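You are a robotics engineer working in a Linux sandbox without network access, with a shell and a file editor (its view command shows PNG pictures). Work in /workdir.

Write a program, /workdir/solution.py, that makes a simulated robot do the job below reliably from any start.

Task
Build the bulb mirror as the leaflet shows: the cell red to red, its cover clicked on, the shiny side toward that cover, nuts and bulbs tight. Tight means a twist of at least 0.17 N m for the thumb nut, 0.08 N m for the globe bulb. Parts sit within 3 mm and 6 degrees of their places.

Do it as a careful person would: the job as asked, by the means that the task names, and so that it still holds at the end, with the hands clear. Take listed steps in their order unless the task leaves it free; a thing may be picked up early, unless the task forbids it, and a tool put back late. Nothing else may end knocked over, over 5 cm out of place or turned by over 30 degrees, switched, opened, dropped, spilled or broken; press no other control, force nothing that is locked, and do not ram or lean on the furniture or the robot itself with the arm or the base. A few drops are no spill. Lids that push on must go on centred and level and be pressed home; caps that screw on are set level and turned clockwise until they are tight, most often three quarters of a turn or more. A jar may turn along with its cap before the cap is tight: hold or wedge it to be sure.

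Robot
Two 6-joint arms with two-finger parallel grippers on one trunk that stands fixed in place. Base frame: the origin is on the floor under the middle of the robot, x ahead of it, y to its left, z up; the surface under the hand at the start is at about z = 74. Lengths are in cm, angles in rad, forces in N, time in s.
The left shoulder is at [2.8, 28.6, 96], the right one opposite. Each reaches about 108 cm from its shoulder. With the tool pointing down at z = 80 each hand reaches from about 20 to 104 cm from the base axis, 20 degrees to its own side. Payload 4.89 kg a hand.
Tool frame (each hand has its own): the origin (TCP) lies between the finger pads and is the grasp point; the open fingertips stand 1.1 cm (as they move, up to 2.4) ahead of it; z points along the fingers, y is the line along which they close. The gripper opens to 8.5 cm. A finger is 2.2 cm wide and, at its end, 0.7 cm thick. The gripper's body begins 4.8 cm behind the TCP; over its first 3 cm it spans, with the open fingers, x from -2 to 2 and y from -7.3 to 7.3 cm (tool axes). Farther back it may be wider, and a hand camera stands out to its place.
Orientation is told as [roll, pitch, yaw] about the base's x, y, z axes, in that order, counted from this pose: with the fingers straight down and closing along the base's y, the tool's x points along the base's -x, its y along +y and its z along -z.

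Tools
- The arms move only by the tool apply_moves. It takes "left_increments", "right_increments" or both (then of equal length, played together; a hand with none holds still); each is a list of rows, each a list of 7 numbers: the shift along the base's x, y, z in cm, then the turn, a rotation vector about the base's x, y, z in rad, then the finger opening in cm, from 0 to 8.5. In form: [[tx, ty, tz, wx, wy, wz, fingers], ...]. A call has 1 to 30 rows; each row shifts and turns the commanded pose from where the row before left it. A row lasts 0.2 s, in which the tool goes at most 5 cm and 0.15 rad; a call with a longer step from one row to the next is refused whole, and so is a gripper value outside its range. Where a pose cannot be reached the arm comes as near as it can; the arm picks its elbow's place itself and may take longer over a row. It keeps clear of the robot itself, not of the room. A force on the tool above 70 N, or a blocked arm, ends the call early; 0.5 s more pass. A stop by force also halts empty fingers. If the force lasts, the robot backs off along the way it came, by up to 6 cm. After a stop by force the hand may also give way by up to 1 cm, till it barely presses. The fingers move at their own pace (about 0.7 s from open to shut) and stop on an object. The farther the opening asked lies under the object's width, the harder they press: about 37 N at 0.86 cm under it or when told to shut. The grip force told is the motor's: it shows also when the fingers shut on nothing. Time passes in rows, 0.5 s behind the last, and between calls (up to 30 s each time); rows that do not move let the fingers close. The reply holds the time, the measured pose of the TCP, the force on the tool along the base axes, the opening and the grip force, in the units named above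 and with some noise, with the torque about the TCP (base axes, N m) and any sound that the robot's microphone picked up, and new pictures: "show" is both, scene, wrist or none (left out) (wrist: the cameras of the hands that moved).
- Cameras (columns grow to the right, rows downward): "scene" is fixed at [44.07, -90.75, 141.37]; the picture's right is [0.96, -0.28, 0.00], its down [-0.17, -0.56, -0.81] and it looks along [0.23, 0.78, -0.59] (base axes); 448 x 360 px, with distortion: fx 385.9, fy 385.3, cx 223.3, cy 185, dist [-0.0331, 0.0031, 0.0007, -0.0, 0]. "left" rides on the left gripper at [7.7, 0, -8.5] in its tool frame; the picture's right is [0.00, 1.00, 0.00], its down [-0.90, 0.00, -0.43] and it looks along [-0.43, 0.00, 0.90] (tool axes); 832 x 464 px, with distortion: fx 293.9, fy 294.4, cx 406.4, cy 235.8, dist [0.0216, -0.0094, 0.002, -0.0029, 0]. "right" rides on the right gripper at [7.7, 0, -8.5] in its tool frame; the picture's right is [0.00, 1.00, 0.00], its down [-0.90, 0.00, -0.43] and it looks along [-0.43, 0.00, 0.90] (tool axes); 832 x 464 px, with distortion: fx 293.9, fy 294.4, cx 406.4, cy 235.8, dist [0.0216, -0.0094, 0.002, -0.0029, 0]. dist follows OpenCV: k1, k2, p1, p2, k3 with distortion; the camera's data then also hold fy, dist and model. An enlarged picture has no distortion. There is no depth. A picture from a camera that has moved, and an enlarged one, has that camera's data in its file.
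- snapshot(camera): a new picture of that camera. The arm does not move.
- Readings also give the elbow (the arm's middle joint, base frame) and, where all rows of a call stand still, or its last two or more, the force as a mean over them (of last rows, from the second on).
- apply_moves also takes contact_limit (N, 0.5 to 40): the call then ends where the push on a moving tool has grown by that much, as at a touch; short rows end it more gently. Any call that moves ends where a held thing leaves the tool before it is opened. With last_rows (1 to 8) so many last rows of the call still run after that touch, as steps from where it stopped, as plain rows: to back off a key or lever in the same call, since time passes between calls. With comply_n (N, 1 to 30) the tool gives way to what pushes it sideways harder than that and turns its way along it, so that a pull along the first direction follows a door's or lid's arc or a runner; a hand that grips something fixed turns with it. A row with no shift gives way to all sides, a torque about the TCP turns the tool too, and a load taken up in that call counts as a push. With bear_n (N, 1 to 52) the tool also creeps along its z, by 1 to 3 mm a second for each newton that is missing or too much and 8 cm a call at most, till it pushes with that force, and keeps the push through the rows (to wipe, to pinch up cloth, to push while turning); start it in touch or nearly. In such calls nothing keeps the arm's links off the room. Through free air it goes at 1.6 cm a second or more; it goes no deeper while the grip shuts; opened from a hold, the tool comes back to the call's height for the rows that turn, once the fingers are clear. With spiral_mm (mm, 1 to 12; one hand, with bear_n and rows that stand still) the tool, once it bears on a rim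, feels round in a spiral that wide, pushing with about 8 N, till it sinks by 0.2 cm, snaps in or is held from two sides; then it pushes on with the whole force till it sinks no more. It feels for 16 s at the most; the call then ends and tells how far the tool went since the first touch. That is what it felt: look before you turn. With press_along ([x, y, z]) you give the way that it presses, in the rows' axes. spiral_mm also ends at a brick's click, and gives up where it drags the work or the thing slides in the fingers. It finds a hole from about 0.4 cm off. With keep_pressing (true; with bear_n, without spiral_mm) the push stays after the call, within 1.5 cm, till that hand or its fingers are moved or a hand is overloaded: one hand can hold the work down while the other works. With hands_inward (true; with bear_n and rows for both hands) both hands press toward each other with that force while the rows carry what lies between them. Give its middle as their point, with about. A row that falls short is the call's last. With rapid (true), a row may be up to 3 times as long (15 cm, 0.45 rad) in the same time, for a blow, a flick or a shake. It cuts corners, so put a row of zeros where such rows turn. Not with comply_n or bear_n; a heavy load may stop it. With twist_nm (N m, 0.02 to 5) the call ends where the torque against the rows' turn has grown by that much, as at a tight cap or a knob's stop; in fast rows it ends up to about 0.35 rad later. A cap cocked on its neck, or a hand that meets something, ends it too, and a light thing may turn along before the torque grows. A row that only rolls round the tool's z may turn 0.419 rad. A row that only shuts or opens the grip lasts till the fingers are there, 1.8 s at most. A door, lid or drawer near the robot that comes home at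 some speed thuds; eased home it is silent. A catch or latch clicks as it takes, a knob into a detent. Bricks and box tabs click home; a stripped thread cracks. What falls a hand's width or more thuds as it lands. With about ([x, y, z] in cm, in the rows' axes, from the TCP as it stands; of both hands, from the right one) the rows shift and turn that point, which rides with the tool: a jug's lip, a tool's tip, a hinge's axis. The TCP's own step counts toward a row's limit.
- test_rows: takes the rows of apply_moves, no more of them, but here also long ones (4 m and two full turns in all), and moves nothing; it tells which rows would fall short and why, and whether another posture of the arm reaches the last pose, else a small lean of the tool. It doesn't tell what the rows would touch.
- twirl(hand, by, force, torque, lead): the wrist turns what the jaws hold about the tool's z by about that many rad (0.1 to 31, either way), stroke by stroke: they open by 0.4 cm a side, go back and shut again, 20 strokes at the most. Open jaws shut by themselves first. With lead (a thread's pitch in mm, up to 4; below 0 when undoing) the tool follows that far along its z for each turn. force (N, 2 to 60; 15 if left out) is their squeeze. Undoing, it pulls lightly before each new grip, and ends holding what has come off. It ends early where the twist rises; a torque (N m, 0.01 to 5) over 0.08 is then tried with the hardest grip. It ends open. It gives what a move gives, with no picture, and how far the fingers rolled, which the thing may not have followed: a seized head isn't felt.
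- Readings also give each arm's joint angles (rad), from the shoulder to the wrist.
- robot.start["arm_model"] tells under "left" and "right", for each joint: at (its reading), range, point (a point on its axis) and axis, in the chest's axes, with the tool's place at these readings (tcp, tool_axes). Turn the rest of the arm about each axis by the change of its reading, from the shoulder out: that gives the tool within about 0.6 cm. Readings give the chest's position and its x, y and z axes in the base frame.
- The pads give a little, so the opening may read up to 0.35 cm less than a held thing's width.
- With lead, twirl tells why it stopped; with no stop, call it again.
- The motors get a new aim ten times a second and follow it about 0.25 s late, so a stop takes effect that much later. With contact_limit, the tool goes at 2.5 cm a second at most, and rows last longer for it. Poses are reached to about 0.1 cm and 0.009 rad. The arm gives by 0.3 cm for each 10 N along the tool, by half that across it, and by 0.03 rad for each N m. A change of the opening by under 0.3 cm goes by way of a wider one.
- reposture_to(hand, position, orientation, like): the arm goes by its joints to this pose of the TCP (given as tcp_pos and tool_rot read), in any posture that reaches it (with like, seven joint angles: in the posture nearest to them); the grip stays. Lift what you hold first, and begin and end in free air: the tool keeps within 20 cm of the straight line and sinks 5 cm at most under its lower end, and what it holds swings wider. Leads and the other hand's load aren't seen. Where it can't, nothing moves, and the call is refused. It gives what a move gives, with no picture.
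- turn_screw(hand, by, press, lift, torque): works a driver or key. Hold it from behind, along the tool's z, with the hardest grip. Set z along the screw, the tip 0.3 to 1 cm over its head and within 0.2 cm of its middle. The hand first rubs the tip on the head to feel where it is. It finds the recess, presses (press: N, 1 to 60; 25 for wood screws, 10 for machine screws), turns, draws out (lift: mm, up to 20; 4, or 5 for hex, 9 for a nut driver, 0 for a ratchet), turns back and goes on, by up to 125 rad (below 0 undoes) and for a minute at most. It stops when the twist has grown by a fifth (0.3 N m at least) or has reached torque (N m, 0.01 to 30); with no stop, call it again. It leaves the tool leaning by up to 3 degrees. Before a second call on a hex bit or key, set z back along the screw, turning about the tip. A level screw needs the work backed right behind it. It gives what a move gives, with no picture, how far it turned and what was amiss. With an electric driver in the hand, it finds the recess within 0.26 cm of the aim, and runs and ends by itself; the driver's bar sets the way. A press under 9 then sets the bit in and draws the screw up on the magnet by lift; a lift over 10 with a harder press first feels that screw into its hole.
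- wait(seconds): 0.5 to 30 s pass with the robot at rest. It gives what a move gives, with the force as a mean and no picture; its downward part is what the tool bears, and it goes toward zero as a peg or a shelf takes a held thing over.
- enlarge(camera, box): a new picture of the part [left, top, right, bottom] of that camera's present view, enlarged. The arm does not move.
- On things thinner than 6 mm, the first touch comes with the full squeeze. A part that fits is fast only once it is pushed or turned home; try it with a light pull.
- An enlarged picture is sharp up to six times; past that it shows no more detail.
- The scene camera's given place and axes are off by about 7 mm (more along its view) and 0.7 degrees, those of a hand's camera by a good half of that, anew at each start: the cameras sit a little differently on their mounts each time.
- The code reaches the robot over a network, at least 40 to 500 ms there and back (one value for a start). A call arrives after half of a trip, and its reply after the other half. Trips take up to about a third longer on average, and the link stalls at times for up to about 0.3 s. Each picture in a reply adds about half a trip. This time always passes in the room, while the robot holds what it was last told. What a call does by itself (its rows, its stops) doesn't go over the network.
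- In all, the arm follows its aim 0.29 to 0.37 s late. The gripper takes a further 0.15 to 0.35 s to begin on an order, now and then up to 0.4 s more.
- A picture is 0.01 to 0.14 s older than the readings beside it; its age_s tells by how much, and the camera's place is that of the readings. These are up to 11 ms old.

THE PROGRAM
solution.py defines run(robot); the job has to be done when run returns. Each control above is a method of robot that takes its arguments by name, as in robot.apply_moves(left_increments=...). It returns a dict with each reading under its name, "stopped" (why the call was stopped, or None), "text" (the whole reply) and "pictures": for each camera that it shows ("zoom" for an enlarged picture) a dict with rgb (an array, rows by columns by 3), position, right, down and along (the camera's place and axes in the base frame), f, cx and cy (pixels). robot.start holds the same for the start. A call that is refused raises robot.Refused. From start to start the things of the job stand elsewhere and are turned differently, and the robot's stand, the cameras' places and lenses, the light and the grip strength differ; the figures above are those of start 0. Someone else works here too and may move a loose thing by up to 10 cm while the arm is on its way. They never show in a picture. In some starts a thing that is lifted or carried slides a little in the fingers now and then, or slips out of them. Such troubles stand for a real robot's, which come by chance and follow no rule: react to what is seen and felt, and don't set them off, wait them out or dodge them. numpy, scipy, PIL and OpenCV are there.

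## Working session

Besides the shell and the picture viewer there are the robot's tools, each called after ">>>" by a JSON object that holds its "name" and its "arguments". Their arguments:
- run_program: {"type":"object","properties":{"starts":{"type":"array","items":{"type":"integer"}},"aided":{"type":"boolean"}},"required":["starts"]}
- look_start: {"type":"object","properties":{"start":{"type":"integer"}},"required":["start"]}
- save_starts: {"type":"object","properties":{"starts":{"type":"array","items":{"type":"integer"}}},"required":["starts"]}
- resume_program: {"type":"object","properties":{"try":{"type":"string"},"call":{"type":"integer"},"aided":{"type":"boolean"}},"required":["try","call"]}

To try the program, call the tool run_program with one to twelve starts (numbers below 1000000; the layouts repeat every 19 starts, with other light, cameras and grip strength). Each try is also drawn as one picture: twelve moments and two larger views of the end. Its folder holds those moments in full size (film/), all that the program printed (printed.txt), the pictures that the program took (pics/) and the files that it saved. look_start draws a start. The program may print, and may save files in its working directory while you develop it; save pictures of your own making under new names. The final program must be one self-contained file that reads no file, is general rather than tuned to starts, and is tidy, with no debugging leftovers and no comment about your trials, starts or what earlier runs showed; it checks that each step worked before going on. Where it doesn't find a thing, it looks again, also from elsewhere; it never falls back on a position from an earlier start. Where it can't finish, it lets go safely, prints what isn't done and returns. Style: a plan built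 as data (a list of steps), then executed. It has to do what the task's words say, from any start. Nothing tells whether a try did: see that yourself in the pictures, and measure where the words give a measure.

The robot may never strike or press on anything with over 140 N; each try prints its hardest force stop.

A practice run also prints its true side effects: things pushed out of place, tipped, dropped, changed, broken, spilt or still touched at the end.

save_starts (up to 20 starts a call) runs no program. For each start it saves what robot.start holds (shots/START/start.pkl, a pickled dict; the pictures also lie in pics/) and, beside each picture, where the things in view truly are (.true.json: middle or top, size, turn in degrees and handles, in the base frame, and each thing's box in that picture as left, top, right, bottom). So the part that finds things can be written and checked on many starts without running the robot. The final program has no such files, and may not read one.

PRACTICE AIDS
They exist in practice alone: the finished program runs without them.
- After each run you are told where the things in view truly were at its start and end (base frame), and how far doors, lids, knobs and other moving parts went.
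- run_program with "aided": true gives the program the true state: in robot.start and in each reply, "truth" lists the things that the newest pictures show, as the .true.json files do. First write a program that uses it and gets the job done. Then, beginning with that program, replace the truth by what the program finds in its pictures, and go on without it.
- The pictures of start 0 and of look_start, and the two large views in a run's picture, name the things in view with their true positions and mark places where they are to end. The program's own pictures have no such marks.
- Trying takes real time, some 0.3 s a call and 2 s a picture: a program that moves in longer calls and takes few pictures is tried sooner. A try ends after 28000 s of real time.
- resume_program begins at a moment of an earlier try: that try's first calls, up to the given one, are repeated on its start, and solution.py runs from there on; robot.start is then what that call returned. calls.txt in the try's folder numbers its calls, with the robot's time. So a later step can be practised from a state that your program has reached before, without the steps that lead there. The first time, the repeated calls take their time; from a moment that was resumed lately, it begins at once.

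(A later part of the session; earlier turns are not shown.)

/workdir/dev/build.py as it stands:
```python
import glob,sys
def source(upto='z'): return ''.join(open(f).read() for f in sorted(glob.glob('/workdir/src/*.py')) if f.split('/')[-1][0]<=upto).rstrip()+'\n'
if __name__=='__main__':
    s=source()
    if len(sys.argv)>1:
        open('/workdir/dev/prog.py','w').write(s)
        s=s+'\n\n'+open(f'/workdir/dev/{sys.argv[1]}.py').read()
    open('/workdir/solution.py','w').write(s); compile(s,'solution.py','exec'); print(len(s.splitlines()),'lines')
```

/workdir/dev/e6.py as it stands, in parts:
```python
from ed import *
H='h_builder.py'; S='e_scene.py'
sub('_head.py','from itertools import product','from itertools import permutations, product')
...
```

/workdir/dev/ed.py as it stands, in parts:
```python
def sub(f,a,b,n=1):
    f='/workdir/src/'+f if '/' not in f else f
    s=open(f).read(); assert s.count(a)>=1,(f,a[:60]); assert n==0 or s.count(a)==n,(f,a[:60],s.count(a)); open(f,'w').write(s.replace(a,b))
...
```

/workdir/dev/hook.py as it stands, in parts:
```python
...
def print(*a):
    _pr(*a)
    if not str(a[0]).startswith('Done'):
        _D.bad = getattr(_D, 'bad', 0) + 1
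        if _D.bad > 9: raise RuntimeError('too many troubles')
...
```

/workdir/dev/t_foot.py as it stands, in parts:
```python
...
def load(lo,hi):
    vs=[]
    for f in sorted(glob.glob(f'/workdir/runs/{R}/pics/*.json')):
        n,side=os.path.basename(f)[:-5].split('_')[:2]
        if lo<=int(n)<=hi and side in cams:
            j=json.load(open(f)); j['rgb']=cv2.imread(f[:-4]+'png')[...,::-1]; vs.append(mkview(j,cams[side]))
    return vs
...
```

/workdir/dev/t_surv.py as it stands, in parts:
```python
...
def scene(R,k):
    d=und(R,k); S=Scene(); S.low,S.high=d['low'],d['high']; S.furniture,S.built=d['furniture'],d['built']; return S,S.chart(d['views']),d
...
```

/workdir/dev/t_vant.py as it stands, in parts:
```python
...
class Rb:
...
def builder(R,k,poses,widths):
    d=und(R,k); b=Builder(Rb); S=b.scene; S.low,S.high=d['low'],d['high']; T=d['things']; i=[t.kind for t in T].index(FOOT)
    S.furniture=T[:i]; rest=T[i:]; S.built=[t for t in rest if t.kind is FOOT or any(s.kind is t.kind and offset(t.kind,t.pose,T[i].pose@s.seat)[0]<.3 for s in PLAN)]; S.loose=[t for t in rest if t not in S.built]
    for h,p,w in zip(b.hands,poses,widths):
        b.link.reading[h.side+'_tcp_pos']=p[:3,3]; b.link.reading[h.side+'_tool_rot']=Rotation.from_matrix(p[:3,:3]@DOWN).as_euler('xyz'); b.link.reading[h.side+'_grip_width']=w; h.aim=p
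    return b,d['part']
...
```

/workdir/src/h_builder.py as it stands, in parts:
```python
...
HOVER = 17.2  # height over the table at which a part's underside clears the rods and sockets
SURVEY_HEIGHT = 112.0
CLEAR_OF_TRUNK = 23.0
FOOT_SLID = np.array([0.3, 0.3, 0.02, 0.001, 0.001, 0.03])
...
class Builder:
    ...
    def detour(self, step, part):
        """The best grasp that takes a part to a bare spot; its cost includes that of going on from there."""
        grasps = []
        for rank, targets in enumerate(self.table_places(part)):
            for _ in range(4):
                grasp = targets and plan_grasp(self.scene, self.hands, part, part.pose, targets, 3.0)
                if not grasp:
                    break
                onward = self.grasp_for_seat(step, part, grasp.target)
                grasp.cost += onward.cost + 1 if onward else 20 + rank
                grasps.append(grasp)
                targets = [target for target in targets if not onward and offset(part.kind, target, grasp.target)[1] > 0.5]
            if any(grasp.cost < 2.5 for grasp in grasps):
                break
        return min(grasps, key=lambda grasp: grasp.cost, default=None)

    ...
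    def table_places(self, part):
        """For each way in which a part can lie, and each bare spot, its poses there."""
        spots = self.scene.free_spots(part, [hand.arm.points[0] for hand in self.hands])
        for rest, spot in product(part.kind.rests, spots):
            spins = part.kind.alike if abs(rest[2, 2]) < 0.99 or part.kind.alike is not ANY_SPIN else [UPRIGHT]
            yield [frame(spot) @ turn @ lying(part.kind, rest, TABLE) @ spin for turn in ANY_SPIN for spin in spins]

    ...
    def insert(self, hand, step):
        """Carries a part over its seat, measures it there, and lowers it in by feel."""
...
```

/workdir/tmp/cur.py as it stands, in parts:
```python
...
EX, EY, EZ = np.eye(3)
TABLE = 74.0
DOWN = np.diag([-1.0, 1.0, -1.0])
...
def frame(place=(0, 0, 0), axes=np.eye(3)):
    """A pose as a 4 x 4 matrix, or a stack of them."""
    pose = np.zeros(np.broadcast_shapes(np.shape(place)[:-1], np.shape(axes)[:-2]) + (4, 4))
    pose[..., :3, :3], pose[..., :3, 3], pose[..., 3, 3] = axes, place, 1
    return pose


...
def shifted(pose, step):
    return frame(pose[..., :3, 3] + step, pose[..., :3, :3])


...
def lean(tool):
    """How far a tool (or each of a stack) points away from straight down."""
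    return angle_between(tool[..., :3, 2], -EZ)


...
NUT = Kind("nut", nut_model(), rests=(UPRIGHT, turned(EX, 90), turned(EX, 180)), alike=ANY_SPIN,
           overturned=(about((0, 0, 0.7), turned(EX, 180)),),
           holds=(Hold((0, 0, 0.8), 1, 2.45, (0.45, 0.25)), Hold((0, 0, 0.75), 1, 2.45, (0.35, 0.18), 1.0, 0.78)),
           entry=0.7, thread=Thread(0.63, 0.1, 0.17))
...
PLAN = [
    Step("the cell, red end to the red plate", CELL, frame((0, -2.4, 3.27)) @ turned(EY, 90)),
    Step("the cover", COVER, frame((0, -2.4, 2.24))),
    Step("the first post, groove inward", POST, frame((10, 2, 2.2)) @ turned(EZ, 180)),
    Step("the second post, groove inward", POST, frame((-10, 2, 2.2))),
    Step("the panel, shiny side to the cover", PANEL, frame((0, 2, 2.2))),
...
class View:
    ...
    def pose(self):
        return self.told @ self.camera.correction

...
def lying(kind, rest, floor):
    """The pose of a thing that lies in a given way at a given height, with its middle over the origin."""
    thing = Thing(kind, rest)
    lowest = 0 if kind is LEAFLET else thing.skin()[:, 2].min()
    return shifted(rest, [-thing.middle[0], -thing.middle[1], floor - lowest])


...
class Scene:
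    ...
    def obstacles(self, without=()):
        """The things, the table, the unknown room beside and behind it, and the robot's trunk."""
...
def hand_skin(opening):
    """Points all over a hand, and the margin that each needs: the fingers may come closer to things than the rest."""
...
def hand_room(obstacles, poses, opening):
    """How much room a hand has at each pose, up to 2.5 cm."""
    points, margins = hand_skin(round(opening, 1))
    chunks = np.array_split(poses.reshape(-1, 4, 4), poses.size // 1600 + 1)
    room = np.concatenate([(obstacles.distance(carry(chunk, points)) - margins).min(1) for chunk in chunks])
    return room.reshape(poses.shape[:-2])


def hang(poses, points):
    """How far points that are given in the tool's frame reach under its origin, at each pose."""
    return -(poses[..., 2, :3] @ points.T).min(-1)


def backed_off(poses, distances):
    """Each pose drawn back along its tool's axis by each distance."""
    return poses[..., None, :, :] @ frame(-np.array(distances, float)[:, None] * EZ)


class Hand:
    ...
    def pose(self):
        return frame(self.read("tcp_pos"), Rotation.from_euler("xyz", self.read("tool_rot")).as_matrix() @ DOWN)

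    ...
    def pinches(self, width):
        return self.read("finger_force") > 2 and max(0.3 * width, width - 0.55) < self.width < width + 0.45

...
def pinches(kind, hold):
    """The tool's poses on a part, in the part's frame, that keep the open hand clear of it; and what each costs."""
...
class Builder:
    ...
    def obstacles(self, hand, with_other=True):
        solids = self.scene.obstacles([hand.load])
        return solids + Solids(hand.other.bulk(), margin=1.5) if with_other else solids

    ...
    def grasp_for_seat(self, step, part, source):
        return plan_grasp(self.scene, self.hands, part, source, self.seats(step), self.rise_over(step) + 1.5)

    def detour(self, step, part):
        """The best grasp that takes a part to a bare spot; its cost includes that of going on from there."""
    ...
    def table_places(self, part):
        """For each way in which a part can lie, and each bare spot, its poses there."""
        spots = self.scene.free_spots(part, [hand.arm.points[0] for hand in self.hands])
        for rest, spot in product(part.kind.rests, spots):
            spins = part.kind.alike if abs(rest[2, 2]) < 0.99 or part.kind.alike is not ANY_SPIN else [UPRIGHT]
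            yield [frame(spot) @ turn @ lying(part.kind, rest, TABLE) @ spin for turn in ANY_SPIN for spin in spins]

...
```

```bash
cd /workdir/dev; export OMP_NUM_THREADS=1 OPENBLAS_NUM_THREADS=1; pkill -f t_flip.py; cat ../tmp/o1.txt; cat > t_flip2.py <<'EOF'
from t_vant import *
import time
Rb.start=pickle.load(open('/workdir/shots/63/start.pkl','rb'))
b,part=builder('019_start63',130,[frame((48,42,108),DOWN),frame((48,-42,108),DOWN)],[8.5,8.5]); step=PLAN[7]
pg=cur.plan_grasp
def p2(scene,hands,part,source,targets,rise):
    t0=time.time(); g=pg(scene,hands,part,source,targets,rise)
    print('  plan',source[:3,3].round(1),source[:3,2].round(1),'->',len(targets),targets[0][:3,3].round(1),targets[0][2,2].round(1),g and (g.hand.side,round(g.cost,2),g.hold.aside,lean(source@g.tool).round(2),lean(g.target@g.tool).round(2)),round(time.time()-t0,1),flush=True); return g
cur.plan_grasp=p2
for k in range(3):
    t0=time.time(); g=b.grasp_for_seat(step,part,part.pose); d=bool(g); g=g or b.detour(step,part)
    print(part.pose[:3,3],part.pose[:3,2],'direct',d,g and (g.hand.side,g.cost,g.hold,g.opening,lean(part.pose@g.tool),lean(g.target@g.tool),g.target[:3,3],g.target[:3,2]),time.time()-t0,flush=True)
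    if d or not g: break
    part.pose=g.target
EOF
timeout 200 python t_flip2.py
```

```text
[61.52 -8.25 75.27] [ 0.01 -0.01 -1.  ] direct False ('right', np.float64(27.0726840591567), Hold(point=(0, 0, 0.8), across=1, width=2.45, depths=(0.45, 0.25), cost=0.0, aside=0.0), np.float64(3.95), np.float64(0.011274554903403355), np.float64(2.0000888986069337e-06), array([58.  , -6.  , 75.27]), array([-0.,  0., -1.])) 19.190046310424805
[58.   -6.   75.27] [-0.  0. -1.] direct False ('right', np.float64(27.08845297826783), Hold(point=(0, 0, 0.8), across=1, width=2.45, depths=(0.45, 0.25), cost=0.0, aside=0.0), np.float64(3.95), np.float64(2.0000888986069337e-06), np.float64(2.0000888986069337e-06), array([58.  , -6.  , 75.27]), array([-0.,  0., -1.])) 18.97880983352661
[58.   -6.   75.27] [-0.  0. -1.] direct False ('right', np.float64(27.08845297826783), Hold(point=(0, 0, 0.8), across=1, width=2.45, depths=(0.45, 0.25), cost=0.0, aside=0.0), np.float64(3.95), np.float64(2.0000888986069337e-06), np.float64(2.0000888986069337e-06), array([58.  , -6.  , 75.27]), array([-0.,  0., -1.])) 21.329174995422363
[58.   -6.   75.27] [-0.  0. -1.] direct False ('right', np.float64(27.08845297826783), Hold(point=(0, 0, 0.8), across=1, width=2.45, depths=(0.45, 0.25), cost=0.0, aside=0.0), np.float64(3.95), np.float64(2.0000888986069337e-06), np.float64(2.0000888986069337e-06), array([58.  , -6.  , 75.27]), array([-0.,  0., -1.])) 18.889127492904663
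  plan [61.5 -8.3 75.3] [ 0. -0. -1.] -> 24 [52.1  2.7 89.6] 1.0 None 0.4
  plan [61.5 -8.3 75.3] [ 0. -0. -1.] -> 24 [58. -6. 74.] 1.0 None 0.0
  plan [61.5 -8.3 75.3] [ 0. -0. -1.] -> 24 [ 80. -38.  74.] 1.0 None 0.0
  plan [61.5 -8.3 75.3] [ 0. -0. -1.] -> 24 [74. 30. 74.] 1.0 None 0.0
  plan [61.5 -8.3 75.3] [ 0. -0. -1.] -> 576 [58.  -5.2 75.2] 0.0 None 1.8
  plan [61.5 -8.3 75.3] [ 0. -0. -1.] -> 576 [ 80.  -37.2  75.2] 0.0 None 1.8
  plan [61.5 -8.3 75.3] [ 0. -0. -1.] -> 576 [74.  30.8 75.2] 0.0 None 1.7
  plan [61.5 -8.3 75.3] [ 0. -0. -1.] -> 24 [58.  -6.  75.3] -1.0 ('right', np.float64(1.07), 0.0, np.float64(0.01), np.float64(0.0)) 1.1
  plan [58.  -6.  75.3] [-0.  0. -1.] -> 24 [52.1  2.7 89.6] 1.0 None 0.0
  plan [61.5 -8.3 75.3] [ 0. -0. -1.] -> 24 [ 80.  -38.   75.3] -1.0 ('right', np.float64(1.07), 0.0, np.float64(0.01), np.float64(0.0)) 0.7
  plan [ 80.  -38.   75.3] [ 0.  0. -1.] -> 24 [52.1  2.7 89.6] 1.0 None 0.0
  plan [61.5 -8.3 75.3] [ 0. -0. -1.] -> 24 [74.  30.  75.3] -1.0 ('left', np.float64(1.26), 0.0, np.float64(0.01), np.float64(0.0)) 9.2
  plan [74.  30.  75.3] [ 0.  0. -1.] -> 24 [52.1  2.7 89.6] 1.0 None 0.0
[61.52 -8.25 75.27] [ 0.01 -0.01 -1.  ] direct False ('right', np.float64(27.0726840591567), Hold(point=(0, 0, 0.8), across=1, width=2.45, depths=(0.45, 0.25), cost=0.0, aside=0.0), np.float64(3.95), np.float64(0.011274554903403355), np.float64(2.0000888986069337e-06), array([58.  , -6.  , 75.27]), array([-0.,  0., -1.])) 17.042940139770508
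  plan [58.  -6.  75.3] [-0.  0. -1.] -> 24 [52.1  2.7 89.6] 1.0 None 0.0
  plan [58.  -6.  75.3] [-0.  0. -1.] -> 24 [58. -6. 74.] 1.0 None 0.0
  plan [58.  -6.  75.3] [-0.  0. -1.] -> 24 [ 80. -38.  74.] 1.0 None 0.0
  plan [58.  -6.  75.3] [-0.  0. -1.] -> 24 [74. 30. 74.] 1.0 None 0.0
  plan [58.  -6.  75.3] [-0.  0. -1.] -> 576 [58.  -5.2 75.2] 0.0 None 2.3
  plan [58.  -6.  75.3] [-0.  0. -1.] -> 576 [ 80.  -37.2  75.2] 0.0 None 2.4
  plan [58.  -6.  75.3] [-0.  0. -1.] -> 576 [74.  30.8 75.2] 0.0 None 2.1
  plan [58.  -6.  75.3] [-0.  0. -1.] -> 24 [58.  -6.  75.3] -1.0 ('right', np.float64(1.09), 0.0, np.float64(0.0), np.float64(0.0)) 1.3
  plan [58.  -6.  75.3] [-0.  0. -1.] -> 24 [52.1  2.7 89.6] 1.0 None 0.0
  plan [58.  -6.  75.3] [-0.  0. -1.] -> 24 [ 80.  -38.   75.3] -1.0 ('right', np.float64(1.09), 0.0, np.float64(0.0), np.float64(0.0)) 0.8
  plan [ 80.  -38.   75.3] [ 0.  0. -1.] -> 24 [52.1  2.7 89.6] 1.0 None 0.0
  plan [58.  -6.  75.3] [-0.  0. -1.] -> 24 [74.  30.  75.3] -1.0 ('left', np.float64(1.23), 0.0, np.float64(0.0), np.float64(0.0)) 9.1
  plan [74.  30.  75.3] [ 0.  0. -1.] -> 24 [52.1  2.7 89.6] 1.0 None 0.0
[58.   -6.   75.27] [-0.  0. -1.] direct False ('right', np.float64(27.08845297826783), Hold(point=(0, 0, 0.8), across=1, width=2.45, depths=(0.45, 0.25), cost=0.0, aside=0.0), np.float64(3.95), np.float64(2.0000888986069337e-06), np.float64(2.0000888986069337e-06), array([58.  , -6.  , 75.27]), array([-0.,  0., -1.])) 18.38572883605957
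  plan [58.  -6.  75.3] [-0.  0. -1.] -> 24 [52.1  2.7 89.6] 1.0 None 0.0
  plan [58.  -6.  75.3] [-0.  0. -1.] -> 24 [58. -6. 74.] 1.0 None 0.0
  plan [58.  -6.  75.3] [-0.  0. -1.] -> 24 [ 80. -38.  74.] 1.0 None 0.0
  plan [58.  -6.  75.3] [-0.  0. -1.] -> 24 [74. 30. 74.] 1.0 None 0.0
  plan [58.  -6.  75.3] [-0.  0. -1.] -> 576 [58.  -5.2 75.2] 0.0 None 1.9
  plan [58.  -6.  75.3] [-0.  0. -1.] -> 576 [ 80.  -37.2  75.2] 0.0 None 1.9
  plan [58.  -6.  75.3] [-0.  0. -1.] -> 576 [74.  30.8 75.2] 0.0 None 1.9
  plan [58.  -6.  75.3] [-0.  0. -1.] -> 24 [58.  -6.  75.3] -1.0 ('right', np.float64(1.09), 0.0, np.float64(0.0), np.float64(0.0)) 1.1
  plan [58.  -6.  75.3] [-0.  0. -1.] -> 24 [52.1  2.7 89.6] 1.0 None 0.0
  plan [58.  -6.  75.3] [-0.  0. -1.] -> 24 [ 80.  -38.   75.3] -1.0 ('right', np.float64(1.09), 0.0, np.float64(0.0), np.float64(0.0)) 0.6
  plan [ 80.  -38.   75.3] [ 0.  0. -1.] -> 24 [52.1  2.7 89.6] 1.0 None 0.0
  plan [58.  -6.  75.3] [-0.  0. -1.] -> 24 [74.  30.  75.3] -1.0 ('left', np.float64(1.23), 0.0, np.float64(0.0), np.float64(0.0)) 7.8
  plan [74.  30.  75.3] [ 0.  0. -1.] -> 24 [52.1  2.7 89.6] 1.0 None 0.0
[58.   -6.   75.27] [-0.  0. -1.] direct False ('right', np.float64(27.08845297826783), Hold(point=(0, 0, 0.8), across=1, width=2.45, depths=(0.45, 0.25), cost=0.0, aside=0.0), np.float64(3.95), np.float64(2.0000888986069337e-06), np.float64(2.0000888986069337e-06), array([58.  , -6.  , 75.27]), array([-0.,  0., -1.])) 15.428150653839111
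```

```bash
cd /workdir/dev; export OMP_NUM_THREADS=1 OPENBLAS_NUM_THREADS=1; grep -n "def nut_model" -A16 ../src/b_models.py; grep -n "def lying" -A8 ../src/*.py; grep -n "def tip_reach" -A25 ../src/b_models.py; cat > t_flip3.py <<'EOF'
from t_vant import *
Rb.start=pickle.load(open('/workdir/shots/63/start.pkl','rb'))
b,part=builder('019_start63',130,[frame((48,42,108),DOWN),frame((48,-42,108),DOWN)],[8.5,8.5]); step=PLAN[7]
T=list(b.table_places(part))[3]; kind=NUT; source=part.pose; O=b.scene.obstacles([part])
for hold in NUT.holds:
    ways,prices=pinches(kind,hold); places=np.array(T)[:,None]@ways
    ok=(lean(places)<.9)&(np.abs(places[...,2,1])<.2)
    for w in range(len(ways)):
        if ok[:,w].any():
            P=places[ok[:,w],w]; pk=source@np.array(kind.alike)@ways[w]
            if lean(pk).min()<1.2: print(hold.aside,w,'place lean',np.unique(lean(P).round(2)),'clear',(P[:,2,3]-hang(P,hand_skin(hold.width)[0])-TABLE).max().round(2),'pick lean',lean(pk).min().round(2),'clear',(pk[:,2,3]-hang(pk,hand_skin(hold.width)[0])-TABLE).max().round(2),hand_room(O,pk,hold.width).max().round(2), hand_room(O,backed_off(pk,(0,.9,2.5,4.5,7)),hold.width+.7).min(1).max().round(2))
EOF
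timeout 200 python t_flip3.py
```

```text
264:def nut_model():
265-    model = Model(0.15)
266-    model.rod(0, 0, 0.28, 1.265, 1.235, (-1, 1))
267-    model.rod(0, 0, 0, 0.28, 0.74, [-1])
268-    model.ring(1.265 * EZ, 0.34, EZ, count=12)
269-    model.ring(0.28 * EZ, 0.76, -EZ, count=16)
270-    model.ring(NONE, 0.42, -EZ, count=16)
271-    model.paint("brass", 0.8 * circle(8) + 0.8 * EZ)
272-    return model
273-
274-
275-def bulb_model():
276-    model = Model(0.1)
277-    model.ball(GLOBE, 1.4)
278-    model.rod(0, 0, 1.24, 2.0, 0.9, [-1])
279-    model.rod(0, 0, 0.3, 1.24, 0.7, [-1])
280-    model.solid([-0.4, -0.4, 0], [0.4, 0.4, 0.3], ROD)
../src/d_vision.py:369:def lying(kind, rest, floor):
../src/d_vision.py-370-    """The pose of a thing that lies in a given way at a given height, with its middle over the origin."""
../src/d_vision.py-371-    thing = Thing(kind, rest)
../src/d_vision.py-372-    lowest = 0 if kind is LEAFLET else thing.skin()[:, 2].min()
../src/d_vision.py-373-    return shifted(rest, [-thing.middle[0], -thing.middle[1], floor - lowest])
../src/d_vision.py-374-
../src/d_vision.py-375-
../src/d_vision.py-376-def level_poses(kind, pose, others, fallen):
../src/d_vision.py-377-    """How else a small round part might stand or lie at about the same place."""
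154:def tip_reach(opening):
155-    """How far the fingertips stand ahead of the TCP."""
156-    return float(np.interp(opening, (2, 3.3, 5, 6, 8.5), (2.42, 2.33, 2.1, 1.9, 1.1)))
157-
158-
159-@lru_cache(maxsize=None)
160-def gripper_model(opening):
161-    model, tip, pad = Model(), tip_reach(opening), opening / 2
162-    for side in (-1, 1):
163-        model.solid([-1.1, side * pad, tip - 3.75], [1.1, side * (pad + 0.7), tip])
164-        model.solid([-1.1, side * (pad + 0.7), tip - 4.3], [1.1, side * (pad + 1.4), tip - 0.65])
165-        model.solid([-2, side * pad, -4.8], [2, side * (pad + 3.3), tip - 4.3])
166-    model.solid([-2, -7.4, -10], [2, 7.4, -4.8])
167-    model.solid([-3.75, -3.75, -16], [3.75, 3.75, -8], ROD)
168-    model.solid([-5.5, -1.5, -12.3], [-3, 1.5, -8.5])
169-    return model
170-
171-
172-def camera_model():
173-    model = Model()
174-    model.solid([3, -2, -12], [9.3, 2, -8])
175-    return model
176-
177-
178-def foot_model():
179-    model = Model()
0.0 12 place lean [0.52] clear 0.3 pick lean 1.04 clear -2.47 -2.98 -2.98
0.0 13 place lean [0.7] clear 0.18 pick lean 0.86 clear -0.66 -0.75 -0.75
0.0 14 place lean [0.87] clear 0.1 pick lean 0.69 clear -0.58 -0.59 -0.56
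0.0 22 place lean [0.87] clear 0.1 pick lean 0.69 clear -0.58 -0.59 -0.56
0.0 23 place lean [0.7] clear 0.18 pick lean 0.86 clear -0.66 -0.67 -0.65
0.0 24 place lean [0.52] clear 0.3 pick lean 1.04 clear -0.71 -0.71 -1.15
0.0 48 place lean [0.52] clear 0.47 pick lean 1.04 clear -2.36 -2.88 -2.88
0.0 49 place lean [0.7] clear 0.34 pick lean 0.86 clear -0.53 -0.62 -0.62
0.0 50 place lean [0.87] clear 0.23 pick lean 0.69 clear -0.42 -0.44 -0.41
0.0 58 place lean [0.87] clear 0.23 pick lean 0.69 clear -0.42 -0.44 -0.41
0.0 59 place lean [0.7] clear 0.34 pick lean 0.86 clear -0.53 -0.55 -0.52
0.0 60 place lean [0.52] clear 0.47 pick lean 1.04 clear -0.61 -0.67 -1.18
0.78 12 place lean [0.52] clear 0.77 pick lean 1.04 clear -3.04 -3.54 -3.54
0.78 13 place lean [0.7] clear 0.76 pick lean 0.86 clear -1.14 -1.19 -1.19
0.78 14 place lean [0.87] clear 0.76 pick lean 0.69 clear -0.94 -0.96 -0.93
0.78 22 place lean [0.87] clear -0.43 pick lean 0.69 clear 0.05 0.04 0.07
0.78 23 place lean [0.7] clear -0.24 pick lean 0.86 clear 0.05 0.04 0.07
0.78 24 place lean [0.52] clear -0.01 pick lean 1.04 clear 0.07 -0.57 -1.01
0.78 48 place lean [0.52] clear -0.01 pick lean 1.04 clear -1.69 -2.21 -2.21
0.78 49 place lean [0.7] clear -0.24 pick lean 0.86 clear 0.05 -0.13 -0.13
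0.78 50 place lean [0.87] clear -0.43 pick lean 0.69 clear 0.05 0.04 0.07
0.78 58 place lean [0.87] clear 0.76 pick lean 0.69 clear -0.94 -0.96 -0.93
0.78 59 place lean [0.7] clear 0.76 pick lean 0.86 clear -1.14 -1.15 -1.14
0.78 60 place lean [0.52] clear 0.77 pick lean 1.04 clear -1.28 -1.29 -1.27
0.78 84 place lean [0.52] clear 0.92 pick lean 1.04 clear -2.95 -3.47 -3.47
0.78 85 place lean [0.7] clear 0.89 pick lean 0.86 clear -1.03 -1.12 -1.12
0.78 86 place lean [0.87] clear 0.87 pick lean 0.69 clear -0.81 -0.83 -0.8
0.78 94 place lean [0.87] clear -0.32 pick lean 0.69 clear 0.18 0.17 0.2
0.78 95 place lean [0.7] clear -0.11 pick lean 0.86 clear 0.16 0.15 0.17
0.78 96 place lean [0.52] clear 0.14 pick lean 1.04 clear 0.15 -0.62 -0.88
0.78 120 place lean [0.52] clear 0.14 pick lean 1.04 clear -1.61 -2.12 -2.12
0.78 121 place lean [0.7] clear -0.11 pick lean 0.86 clear 0.16 -0.02 -0.02
0.78 122 place lean [0.87] clear -0.32 pick lean 0.69 clear 0.18 0.17 0.2
0.78 130 place lean [0.87] clear 0.87 pick lean 0.69 clear -0.81 -0.83 -0.8
0.78 131 place lean [0.7] clear 0.89 pick lean 0.86 clear -1.03 -1.05 -1.03
0.78 132 place lean [0.52] clear 0.92 pick lean 1.04 clear -1.19 -1.21 -1.19
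```

```bash
cd /workdir; export OMP_NUM_THREADS=1 OPENBLAS_NUM_THREADS=1; cat > tmp/e.py <<'EOF'
import sys; sys.path.insert(0,'/workdir/dev')
from ed import *
sub('h_builder.py','lying(part.kind, rest, TABLE) @ spin','lying(part.kind, rest, TABLE + LET_GO) @ spin')
sub('h_builder.py','self.grasp_for_seat(step, part, grasp.target)','self.grasp_for_seat(step, part, shifted(grasp.target, -LET_GO * EZ))')
sub('h_builder.py','SURVEY_HEIGHT = 112.0\n','LET_GO = 0.25  # how far over the table a part may still be when the fingers touch down\nSURVEY_HEIGHT = 112.0\n')
EOF
python tmp/e.py; cd dev; sed -i 's/part.pose=g.target/part.pose=shifted(g.target,-.25*EZ)/' t_flip2.py; timeout 300 python t_flip2.py; cat fake.py
```

```text
  plan [61.5 -8.3 75.3] [ 0. -0. -1.] -> 24 [52.1  2.7 89.6] 1.0 None 0.5
  plan [61.5 -8.3 75.3] [ 0. -0. -1.] -> 24 [58.  -6.  74.2] 1.0 None 0.0
  plan [61.5 -8.3 75.3] [ 0. -0. -1.] -> 24 [ 80.  -38.   74.2] 1.0 None 0.0
  plan [61.5 -8.3 75.3] [ 0. -0. -1.] -> 24 [74.  30.  74.2] 1.0 None 0.0
  plan [61.5 -8.3 75.3] [ 0. -0. -1.] -> 576 [58.  -5.2 75.5] 0.0 ('right', np.float64(4.22), 0.78, np.float64(0.87), np.float64(0.7)) 3.6
  plan [57.3 -6.4 75.2] [0.9 0.5 0. ] -> 24 [52.1  2.7 89.6] 1.0 None 0.4
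  plan [61.5 -8.3 75.3] [ 0. -0. -1.] -> 504 [58.  -5.2 75.5] 0.0 ('right', np.float64(4.24), 0.78, np.float64(0.87), np.float64(0.7)) 2.8
  plan [57.6 -6.7 75.2] [0.5 0.9 0. ] -> 24 [52.1  2.7 89.6] 1.0 ('right', np.float64(3.21), 0.0, np.float64(0.7), np.float64(0.87)) 3.5
  plan [61.5 -8.3 75.3] [ 0. -0. -1.] -> 576 [ 80.  -37.2  75.5] 0.0 ('right', np.float64(4.22), 0.78, np.float64(0.87), np.float64(0.7)) 2.6
  plan [ 79.2 -37.8  75.2] [ 1.  -0.3  0. ] -> 24 [52.1  2.7 89.6] 1.0 None 0.5
  plan [61.5 -8.3 75.3] [ 0. -0. -1.] -> 504 [ 80.  -37.2  75.5] 0.0 ('right', np.float64(4.24), 0.78, np.float64(0.87), np.float64(0.7)) 2.7
  plan [ 79.4 -38.6  75.2] [0.7 0.7 0. ] -> 24 [52.1  2.7 89.6] 1.0 None 0.3
  plan [61.5 -8.3 75.3] [ 0. -0. -1.] -> 432 [ 80.  -37.2  75.5] 0.0 None 2.5
  plan [61.5 -8.3 75.3] [ 0. -0. -1.] -> 576 [74.  30.8 75.5] 0.0 None 2.9
  plan [61.5 -8.3 75.3] [ 0. -0. -1.] -> 24 [58.  -6.  75.5] -1.0 ('right', np.float64(0.95), 0.0, np.float64(0.01), np.float64(0.0)) 1.4
  plan [58.  -6.  75.3] [-0.  0. -1.] -> 24 [52.1  2.7 89.6] 1.0 None 0.0
  plan [61.5 -8.3 75.3] [ 0. -0. -1.] -> 24 [ 80.  -38.   75.5] -1.0 ('right', np.float64(0.95), 0.0, np.float64(0.01), np.float64(0.0)) 0.8
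  plan [ 80.  -38.   75.3] [ 0.  0. -1.] -> 24 [52.1  2.7 89.6] 1.0 None 0.0
  plan [61.5 -8.3 75.3] [ 0. -0. -1.] -> 24 [74.  30.  75.5] -1.0 ('left', np.float64(1.13), 0.0, np.float64(0.01), np.float64(0.0)) 0.9
  plan [74.  30.  75.3] [ 0.  0. -1.] -> 24 [52.1  2.7 89.6] 1.0 None 0.0
[61.52 -8.25 75.27] [ 0.01 -0.01 -1.  ] direct False ('right', np.float64(8.442762943361764), Hold(point=(0, 0, 0.75), across=1, width=2.45, depths=(0.35, 0.18), cost=1.0, aside=0.78), np.float64(3.95), np.float64(0.8734226948962521), np.float64(0.6981317008001161), array([57.6 , -6.69, 75.48]), array([0.5 , 0.87, 0.  ])) 25.852352142333984
  plan [57.6 -6.7 75.2] [0.5 0.9 0. ] -> 24 [52.1  2.7 89.6] 1.0 ('right', np.float64(3.21), 0.0, np.float64(0.7), np.float64(0.87)) 4.3
[57.6  -6.69 75.23] [0.5  0.87 0.  ] direct True ('right', np.float64(3.206523776178863), Hold(point=(0, 0, 0.8), across=1, width=2.45, depths=(0.45, 0.25), cost=0.0, aside=0.0), np.float64(3.95), np.float64(0.6981317008001151), np.float64(0.8727029009702356), array([52.08,  2.68, 89.6 ]), array([-0.,  0.,  1.])) 4.3395936489105225
"logic test: kinematic robot, perfect vision"
from t_post import *
import cur,traceback
def scene_of(s):
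    f=f'/workdir/tmp/full{s}.pkl'; K={k.name:k for k in vars(cur).values() if isinstance(k,Kind)}
    if not os.path.exists(f'/workdir/runs/009_start{s}'):
        NAMES['mirror panel']=PANEL; T=[]
        for u in truth(s):
            k=NAMES[u['name']]; c=np.array(u['centre']); R=turned(EZ,u['yaw'])
            if k is LEAFLET: t=Thing(k,frame(c)@R@frame([0,-9.65,-13.3])@turned(EX,-30))
            else:
                t=Thing(k,R@k.rests[0] if k is CELL else R); sk=t.skin(); t.pose=shifted(t.pose,c-(sk.min(0)+sk.max(0))/2)
            T.append(t)
        x=min(t.skin()[:,0].min() for t in T)-3; return np.array([x,-70.]),np.array([x+82,70.]),T
    if not os.path.exists(f):
        V,S,A=prep(s)
        for anyhow in (False,True):
          for kind,n in((COVER,1),(PANEL,1),(POST,2),(BAR,1),(CELL,1),(BULB,3),(NUT,2)):
            n-=sum(p.kind is kind for p in S.loose)
            if n: S.find_parts(kind,A,n,anyhow)
        pickle.dump((S.low,S.high,[(t.kind.name,t.pose) for t in S.things]),open(f,'wb'))
    low,high,T=pickle.load(open(f,'rb')); return low,high,[Thing(K[n],p) for n,p in T]
class Fake:
    class Refused(Exception): pass
    def __init__(s,n):
        s.start=pickle.load(open(f'/workdir/shots/{n}/start.pkl','rb')); s.r=dict(s.start); s.t=0; s.calls=s.pics=0; s.turned={}
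    def bind(s,b): s.b=b; s.pose={h.side:h.pose for h in b.hands}
    def out(s,**k):
        for h,p in s.pose.items():
            s.r[h+'_tcp_pos']=p[:3,3].round(2); s.r[h+'_tool_rot']=Rotation.from_matrix(p[:3,:3]@DOWN).as_euler('xyz').round(3)
        s.calls+=1; return {**s.r,'stopped':None,**k}
    def snapshot(s,camera):
        h=[h for h in s.b.hands if h.side==camera][0]; c=s.pose[camera]@h.mount; s.pics+=1; s.t+=.5
        p=dict(s.start['pictures'][camera],position=c[:3,3],right=c[:3,0],down=c[:3,1],along=c[:3,2]); return s.out(pictures={camera:p,'zoom':p})
    def enlarge(s,camera,box):
        assert 0<=box[0]<box[2]<=832 and 0<=box[1]<box[3]<=464,box
        return s.snapshot(camera)
    def wait(s,seconds): s.t+=seconds; return s.out()
    def apply_moves(s,contact_limit=None,twist_nm=None,**k):
        (name,rows),=[(a,b) for a,b in k.items() if a.endswith('ments')]; side=name.split('_')[0]; h=[h for h in s.b.hands if h.side==side][0]; rows=np.array(rows); assert 1<=len(rows)<=30
        P=[]; p=s.pose[side]; stop=None; sc=s.b.scene; s.t+=.9
        for r in rows:
            lim=.419 if norm(np.cross(r[3:6],p[:3,2]))<.01 else .15
            if norm(r[:3])>5 or norm(r[3:6])>lim or not 0<=r[6]<=8.5: print('REFUSED',r); raise s.Refused(str(r))
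            p=frame(p[:3,3]+r[:3],rot(r[3:6])@p[:3,:3]); s.t+=.2
            if h.load and contact_limit and r[2]<0:
                t=Thing(h.load.kind,p@h.held); floor=t.skin()[:,2].min()-TABLE
                for st in PLAN:
                    seat=s.b.seats(st)[0]
                    if st.kind is t.kind and norm(Thing(t.kind,seat).middle[:2]-t.middle[:2])<1: floor=t.middle[2]-Thing(t.kind,seat).middle[2]
                if floor<0: p=shifted(p,-floor*EZ); stop='contact'; s.b.link.sounds='x'
            if twist_nm:
                key=len(sc.built); s.turned[key]=s.turned.get(key,0)-r[5]; th=PLAN[key-1].kind.thread
                if s.turned[key]>th.start/th.pitch*6.283: stop='twist'
            P.append(p)
            if stop: break
        s.pose[side]=p; P=np.array(P); j,ok=h.arm.solve(P)
        if not ok.all() or np.abs(j[:,5]).max()>3.05 or np.abs(np.diff(j,axis=0)).max(initial=0)>.6: print('  !! reach',side,ok.mean(),np.abs(j[:,5]).max())
        near=[t for t in sc.things if t.kind.holds and min(norm(carry(t.pose@a,o.point)-carry(p,[0,0,1.6])) for o in t.kind.holds for a in t.kind.alike[:2])<1.5]
        room=min(hand_room(s.b.scene.obstacles(near+[h.load])+Solids(h.other.bulk()),P,rows[-1,6] if not h.load else h.hold.width).min(),1) if len(P)>1 and norm(rows[:,:6]).max()>0 else 1
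        if room<-.05: print('  !! room',side,round(room,2),p[:3,3],[f.name for f in traceback.extract_stack()][-7:-3])
        w=rows[-1,6]; f=0
        for t in near+[h.load]*bool(h.load):
            o=max(t.kind.holds,key=lambda o:abs((p@h.held if t is h.load else t.pose)[:3,o.across]@p[:3,1]))
            if w<o.width: w,f=o.width-.03,min(37,37*(o.width-rows[-1,6]))
        s.r[side+'_grip_width']=w; s.r[side+'_finger_force']=f; s.r[side+'_moment']=[0,0,.3*(len(rows)==1 and f>0)]
        return s.out(stopped=stop)
def test(n):
    low,high,T=scene_of(n); robot=Fake(n); print('=====',n,len(T))
    cur.fit=lambda *a,**k:Fit(np.eye(4),100,100,1); cur.edge_tally=lambda *a:(100,100); cur.calibrate=lambda *a:None; Camera.balance=lambda *a:None
    def table(s,v): s.low,s.high=low,high
    def furn(s,a): s.furniture=s.furniture or [t for t in T if t.kind in(LEAFLET,BULB_TRAY,FRAME_TRAY)]
    def foot(s,a): s.built=s.built or [t for t in T if t.kind is FOOT]; return True
    def parts(b,a): b.scene.loose=[t for t in T if t.kind.holds and t not in b.scene.built]
    Scene.find_table,Scene.find_furniture,Scene.find_foot,Builder.find_parts=table,furn,foot,parts; Scene.chart=lambda s,v:None
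    def init(b,r): INIT(b,r); r.bind(b)
    def plan(sc,hands,part,*a):
        t0=time.time(); g=PG(sc,hands,part,*a)
        print(f'  grasp {part.kind.name}',g and f'{g.hand.side} cost {g.cost:.2f} hold{part.kind.holds.index(g.hold)} open {g.opening:.1f} lean {lean(part.pose@g.tool):.2f}/{lean(g.target@g.tool):.2f}',f'{time.time()-t0:.1f}s t={robot.t:.0f} calls {robot.calls} pics {robot.pics} cpu {time.time()-T0:.0f}'); return g
    Builder.__init__=init; cur.plan_grasp=plan; T0=time.time(); cur.print=lambda m:m.startswith('Done') or print(m)
    try: run(robot)
    except Exception: traceback.print_exc()
    print(f'end t={robot.t:.0f} calls {robot.calls} pics {robot.pics} cpu {time.time()-T0:.0f}')
INIT,PG=Builder.__init__,plan_grasp
if __name__=='__main__':
    if sys.argv[1]=='prep':
        for n in map(int,sys.argv[2:]):
            T=scene_of(n)[2]; tr=truth(n); NAMES['mirror panel']=PANEL; o=''
            for t in T[4:]:
                sk=t.skin(); c=(sk.min(0)+sk.max(0))/2; d=min([norm(u['centre']-c) for u in tr if NAMES[u['name']] is t.kind]+[99])
                if d>.6: o+=f' {t.kind.name} {d:.1f}'
            print(n,len(T),o,flush=True)
    else:
        for n in map(int,sys.argv[1:]): test(n)
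```

```bash
cd /workdir/dev; export OMP_NUM_THREADS=1 OPENBLAS_NUM_THREADS=1; sed -i 's/if not ok.all() or/if ok.min()<-.05 or/' fake.py; (timeout 560 python fake.py 1 5 > ../tmp/f1.txt 2>&1 &); timeout 560 python fake.py 6 13 > ../tmp/f2.txt 2>&1; sleep 5; cat ../tmp/f1.txt ../tmp/f2.txt; cat hook_flip.py hook_plain.py
```

```text
===== 1 15
  grasp cell right cost 0.58 hold0 open 3.3 lean 0.01/0.00 2.3s t=89 calls 48 pics 28 cpu 6
  grasp cover right cost 0.41 hold0 open 4.8 lean 0.01/0.00 3.8s t=145 calls 77 pics 37 cpu 17
  grasp post left cost 0.71 hold0 open 3.5 lean 0.00/0.00 2.5s t=199 calls 107 pics 48 cpu 28
  grasp post left cost 0.50 hold0 open 3.5 lean 0.00/0.00 0.7s t=267 calls 140 pics 59 cpu 36
  grasp panel left cost 0.27 hold0 open 2.0 lean 0.01/0.00 0.8s t=322 calls 171 pics 70 cpu 42
  grasp light bar left cost 0.35 hold0 open 4.5 lean 0.06/0.00 2.6s t=384 calls 207 pics 84 cpu 53
  grasp nut right cost 0.45 hold0 open 4.0 lean 0.00/0.00 4.6s t=443 calls 240 pics 97 cpu 67
  !! room right -0.28 [56.81 -4.37 91.71] ['regrip', 'pinch', 'grip', 'rest']
  grasp nut right cost 0.09 hold0 open 4.0 lean 0.00/0.00 3.6s t=616 calls 326 pics 115 cpu 85
  !! room right -0.29 [74.83  4.33 91.71] ['regrip', 'pinch', 'grip', 'rest']
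  grasp bulb right cost 0.51 hold0 open 4.3 lean 0.00/0.00 5.9s t=791 calls 412 pics 133 cpu 107
  grasp bulb right cost 0.34 hold0 open 4.3 lean 0.00/0.00 15.0s t=902 calls 473 pics 148 cpu 134
  grasp bulb right cost 0.07 hold0 open 4.3 lean 0.00/0.00 6.0s t=1015 calls 534 pics 163 cpu 151
end t=1141 calls 598 pics 177 cpu 163
===== 5 15
  grasp cell right cost 0.63 hold0 open 3.3 lean 0.00/0.00 2.6s t=90 calls 49 pics 28 cpu 8
  grasp cover right cost 0.84 hold0 open 4.8 lean 0.00/0.00 2.1s t=142 calls 78 pics 37 cpu 18
  grasp post left cost 0.58 hold0 open 3.5 lean 0.00/0.00 0.6s t=192 calls 108 pics 48 cpu 26
  grasp post left cost 0.44 hold0 open 3.5 lean 0.00/0.00 0.7s t=255 calls 142 pics 60 cpu 35
  grasp panel left cost 0.18 hold0 open 2.0 lean 0.00/0.00 0.4s t=310 calls 173 pics 72 cpu 42
  grasp light bar left cost 0.23 hold0 open 4.5 lean 0.00/0.00 2.6s t=374 calls 210 pics 87 cpu 52
  grasp nut left cost 0.47 hold0 open 4.0 lean 0.00/0.00 5.2s t=419 calls 241 pics 100 cpu 64
  !! room left -0.28 [57.73 -4.33 91.71] ['regrip', 'pinch', 'grip', 'rest']
  grasp nut right cost 0.27 hold0 open 4.0 lean 0.00/0.00 3.0s t=602 calls 328 pics 118 cpu 77
  !! room right -0.29 [59.46 15.59 91.71] ['regrip', 'pinch', 'grip', 'rest']
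  grasp bulb right cost 0.46 hold0 open 4.3 lean 0.00/0.00 9.1s t=783 calls 415 pics 136 cpu 96
  grasp bulb right cost 0.28 hold0 open 4.3 lean 0.00/0.00 9.3s t=901 calls 478 pics 151 cpu 116
  grasp bulb right cost 0.26 hold0 open 4.3 lean 0.00/0.00 4.9s t=1018 calls 541 pics 166 cpu 129
end t=1146 calls 605 pics 180 cpu 138
===== 6 15
  grasp cell right cost 0.58 hold0 open 3.3 lean 0.01/0.00 2.0s t=86 calls 47 pics 27 cpu 5
  grasp cover right cost 0.37 hold0 open 4.8 lean 0.02/0.00 2.9s t=141 calls 76 pics 36 cpu 13
  grasp post left cost 0.65 hold0 open 3.5 lean 0.00/0.00 1.1s t=189 calls 103 pics 46 cpu 20
  grasp post left cost 0.45 hold0 open 3.5 lean 0.02/0.00 0.7s t=258 calls 137 pics 57 cpu 27
  grasp panel left cost 0.16 hold0 open 2.0 lean 0.00/0.00 0.7s t=314 calls 168 pics 68 cpu 36
  grasp light bar left cost 0.40 hold0 open 4.5 lean 0.07/0.00 2.8s t=374 calls 204 pics 83 cpu 45
  grasp nut right cost 0.47 hold0 open 4.0 lean 0.00/0.00 7.2s t=420 calls 234 pics 96 cpu 60
  !! room right -0.29 [32.46  4.86 91.71] ['regrip', 'pinch', 'grip', 'rest']
  grasp nut right cost 0.49 hold0 open 4.0 lean 0.00/0.00 4.9s t=602 calls 322 pics 114 cpu 82
  !! room right -0.29 [52.35  2.76 91.71] ['regrip', 'pinch', 'grip', 'rest']
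  grasp bulb right cost 0.35 hold0 open 4.3 lean 0.00/0.00 12.4s t=777 calls 408 pics 132 cpu 124
  grasp bulb right cost 0.18 hold0 open 4.3 lean 0.00/0.00 8.4s t=890 calls 469 pics 147 cpu 143
  grasp bulb right cost 0.01 hold0 open 4.3 lean 0.00/0.00 5.3s t=1015 calls 532 pics 162 cpu 163
end t=1144 calls 595 pics 176 cpu 178
===== 13 15
  grasp cell right cost 1.00 hold0 open 3.3 lean 0.01/0.00 4.1s t=88 calls 48 pics 28 cpu 10
  grasp cover right cost 0.23 hold0 open 4.8 lean 0.01/0.00 2.3s t=149 calls 78 pics 37 cpu 21
  grasp post left cost 0.51 hold0 open 3.5 lean 0.00/0.00 0.5s t=197 calls 105 pics 47 cpu 28
  grasp post left cost 0.51 hold0 open 3.5 lean 0.00/0.00 0.7s t=259 calls 138 pics 58 cpu 35
  grasp panel left cost 0.11 hold0 open 2.0 lean 0.01/0.00 0.3s t=321 calls 170 pics 70 cpu 41
  grasp light bar left cost 0.41 hold0 open 4.5 lean 0.05/0.00 2.6s t=376 calls 205 pics 85 cpu 48
  grasp nut left cost 0.54 hold0 open 4.0 lean 0.00/0.00 5.0s t=419 calls 236 pics 98 cpu 58
  !! room left -0.28 [63.9  21.14 91.71] ['regrip', 'pinch', 'grip', 'rest']
  grasp nut right cost 0.18 hold0 open 4.0 lean 0.00/0.00 2.1s t=585 calls 318 pics 116 cpu 68
  !! room right -0.29 [62.52  1.18 91.71] ['regrip', 'pinch', 'grip', 'rest']
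  grasp bulb right cost 0.44 hold0 open 4.3 lean 0.00/0.00 5.9s t=772 calls 407 pics 135 cpu 83
  grasp bulb right cost 0.30 hold0 open 4.3 lean 0.00/0.00 8.2s t=897 calls 472 pics 150 cpu 103
  grasp bulb right cost 0.23 hold0 open 4.3 lean 0.00/0.00 6.3s t=1030 calls 539 pics 165 cpu 118
end t=1141 calls 599 pics 179 cpu 128
_START = int(_os.getcwd().split('start')[-1])
def _upset(s, step, degrees, height):
    part = s.choose_part(step)
    for attempt in range(2):
        spot = s.scene.free_spots(part, [h.arm.points[0] for h in s.hands])[attempt - 1]
        targets = [frame(spot + (TABLE + height) * EZ) @ turn @ turned(EX, degrees) @ spin for turn in ANY_SPIN for spin in ANY_SPIN]
        g = plan_grasp(s.scene, s.hands, part, part.pose, targets, 3.0)
        if g: break
        g = plan_grasp(s.scene, s.hands, part, part.pose, next(s.table_places(part)), 3.0)
        s.take_hold(part, g); s.lift(g.hand); s.set_down(g.hand, [g.target]); s.inspect(part)
    s.take_hold(part, g); s.lift(g.hand); s.travel(g.hand, g.target @ inverse(g.hand.held))
    _log('  UPSET', _err(part)); g.hand.let_go(5); g.hand.rest(10); s.scene.loose.remove(part); s.fallen.add(NUT)
    s.park(g.hand); s.survey()
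_fp2 = Builder.find_parts
def _fparts(s, atlas):
    _fp2(s, atlas)
    for p in s.scene.loose:
        if p.kind is NUT and any(norm(p.middle - q) < .7 for q in getattr(s, 'other_nut', [])): p.awkward = 1
Builder.find_parts = _fparts
def _perform(s, step):
    if step is PLAN[6]:
        first = s.choose_part(step); s.other_nut = [p.middle for p in s.scene.loose if p.kind is NUT and p is not first]
        s.persist('upset', lambda: _upset(s, step, 110, 3.0), 3)
        if _START in (7, 13, 20): s.persist('upset', lambda: _upset(s, step, 172, 2.3), 3)
        def go():
            h, p = s.put_in(step); _bi.print('IN', _err(p))
        s.persist(step.name, go)
Builder.perform = _perform
_pr = print
def print(*a):
    _pr(*a)
    if not str(a[0]).startswith('Done'):
        _D.bad = getattr(_D, 'bad', 0) + 1
        if _D.bad > 9: raise RuntimeError('too many troubles')
```

```bash
cd /workdir; cat dev/hook_plain.py dev/hook_flip.py > dev/hook.py; python dev/build.py dbg
```

```text
2303 lines
```

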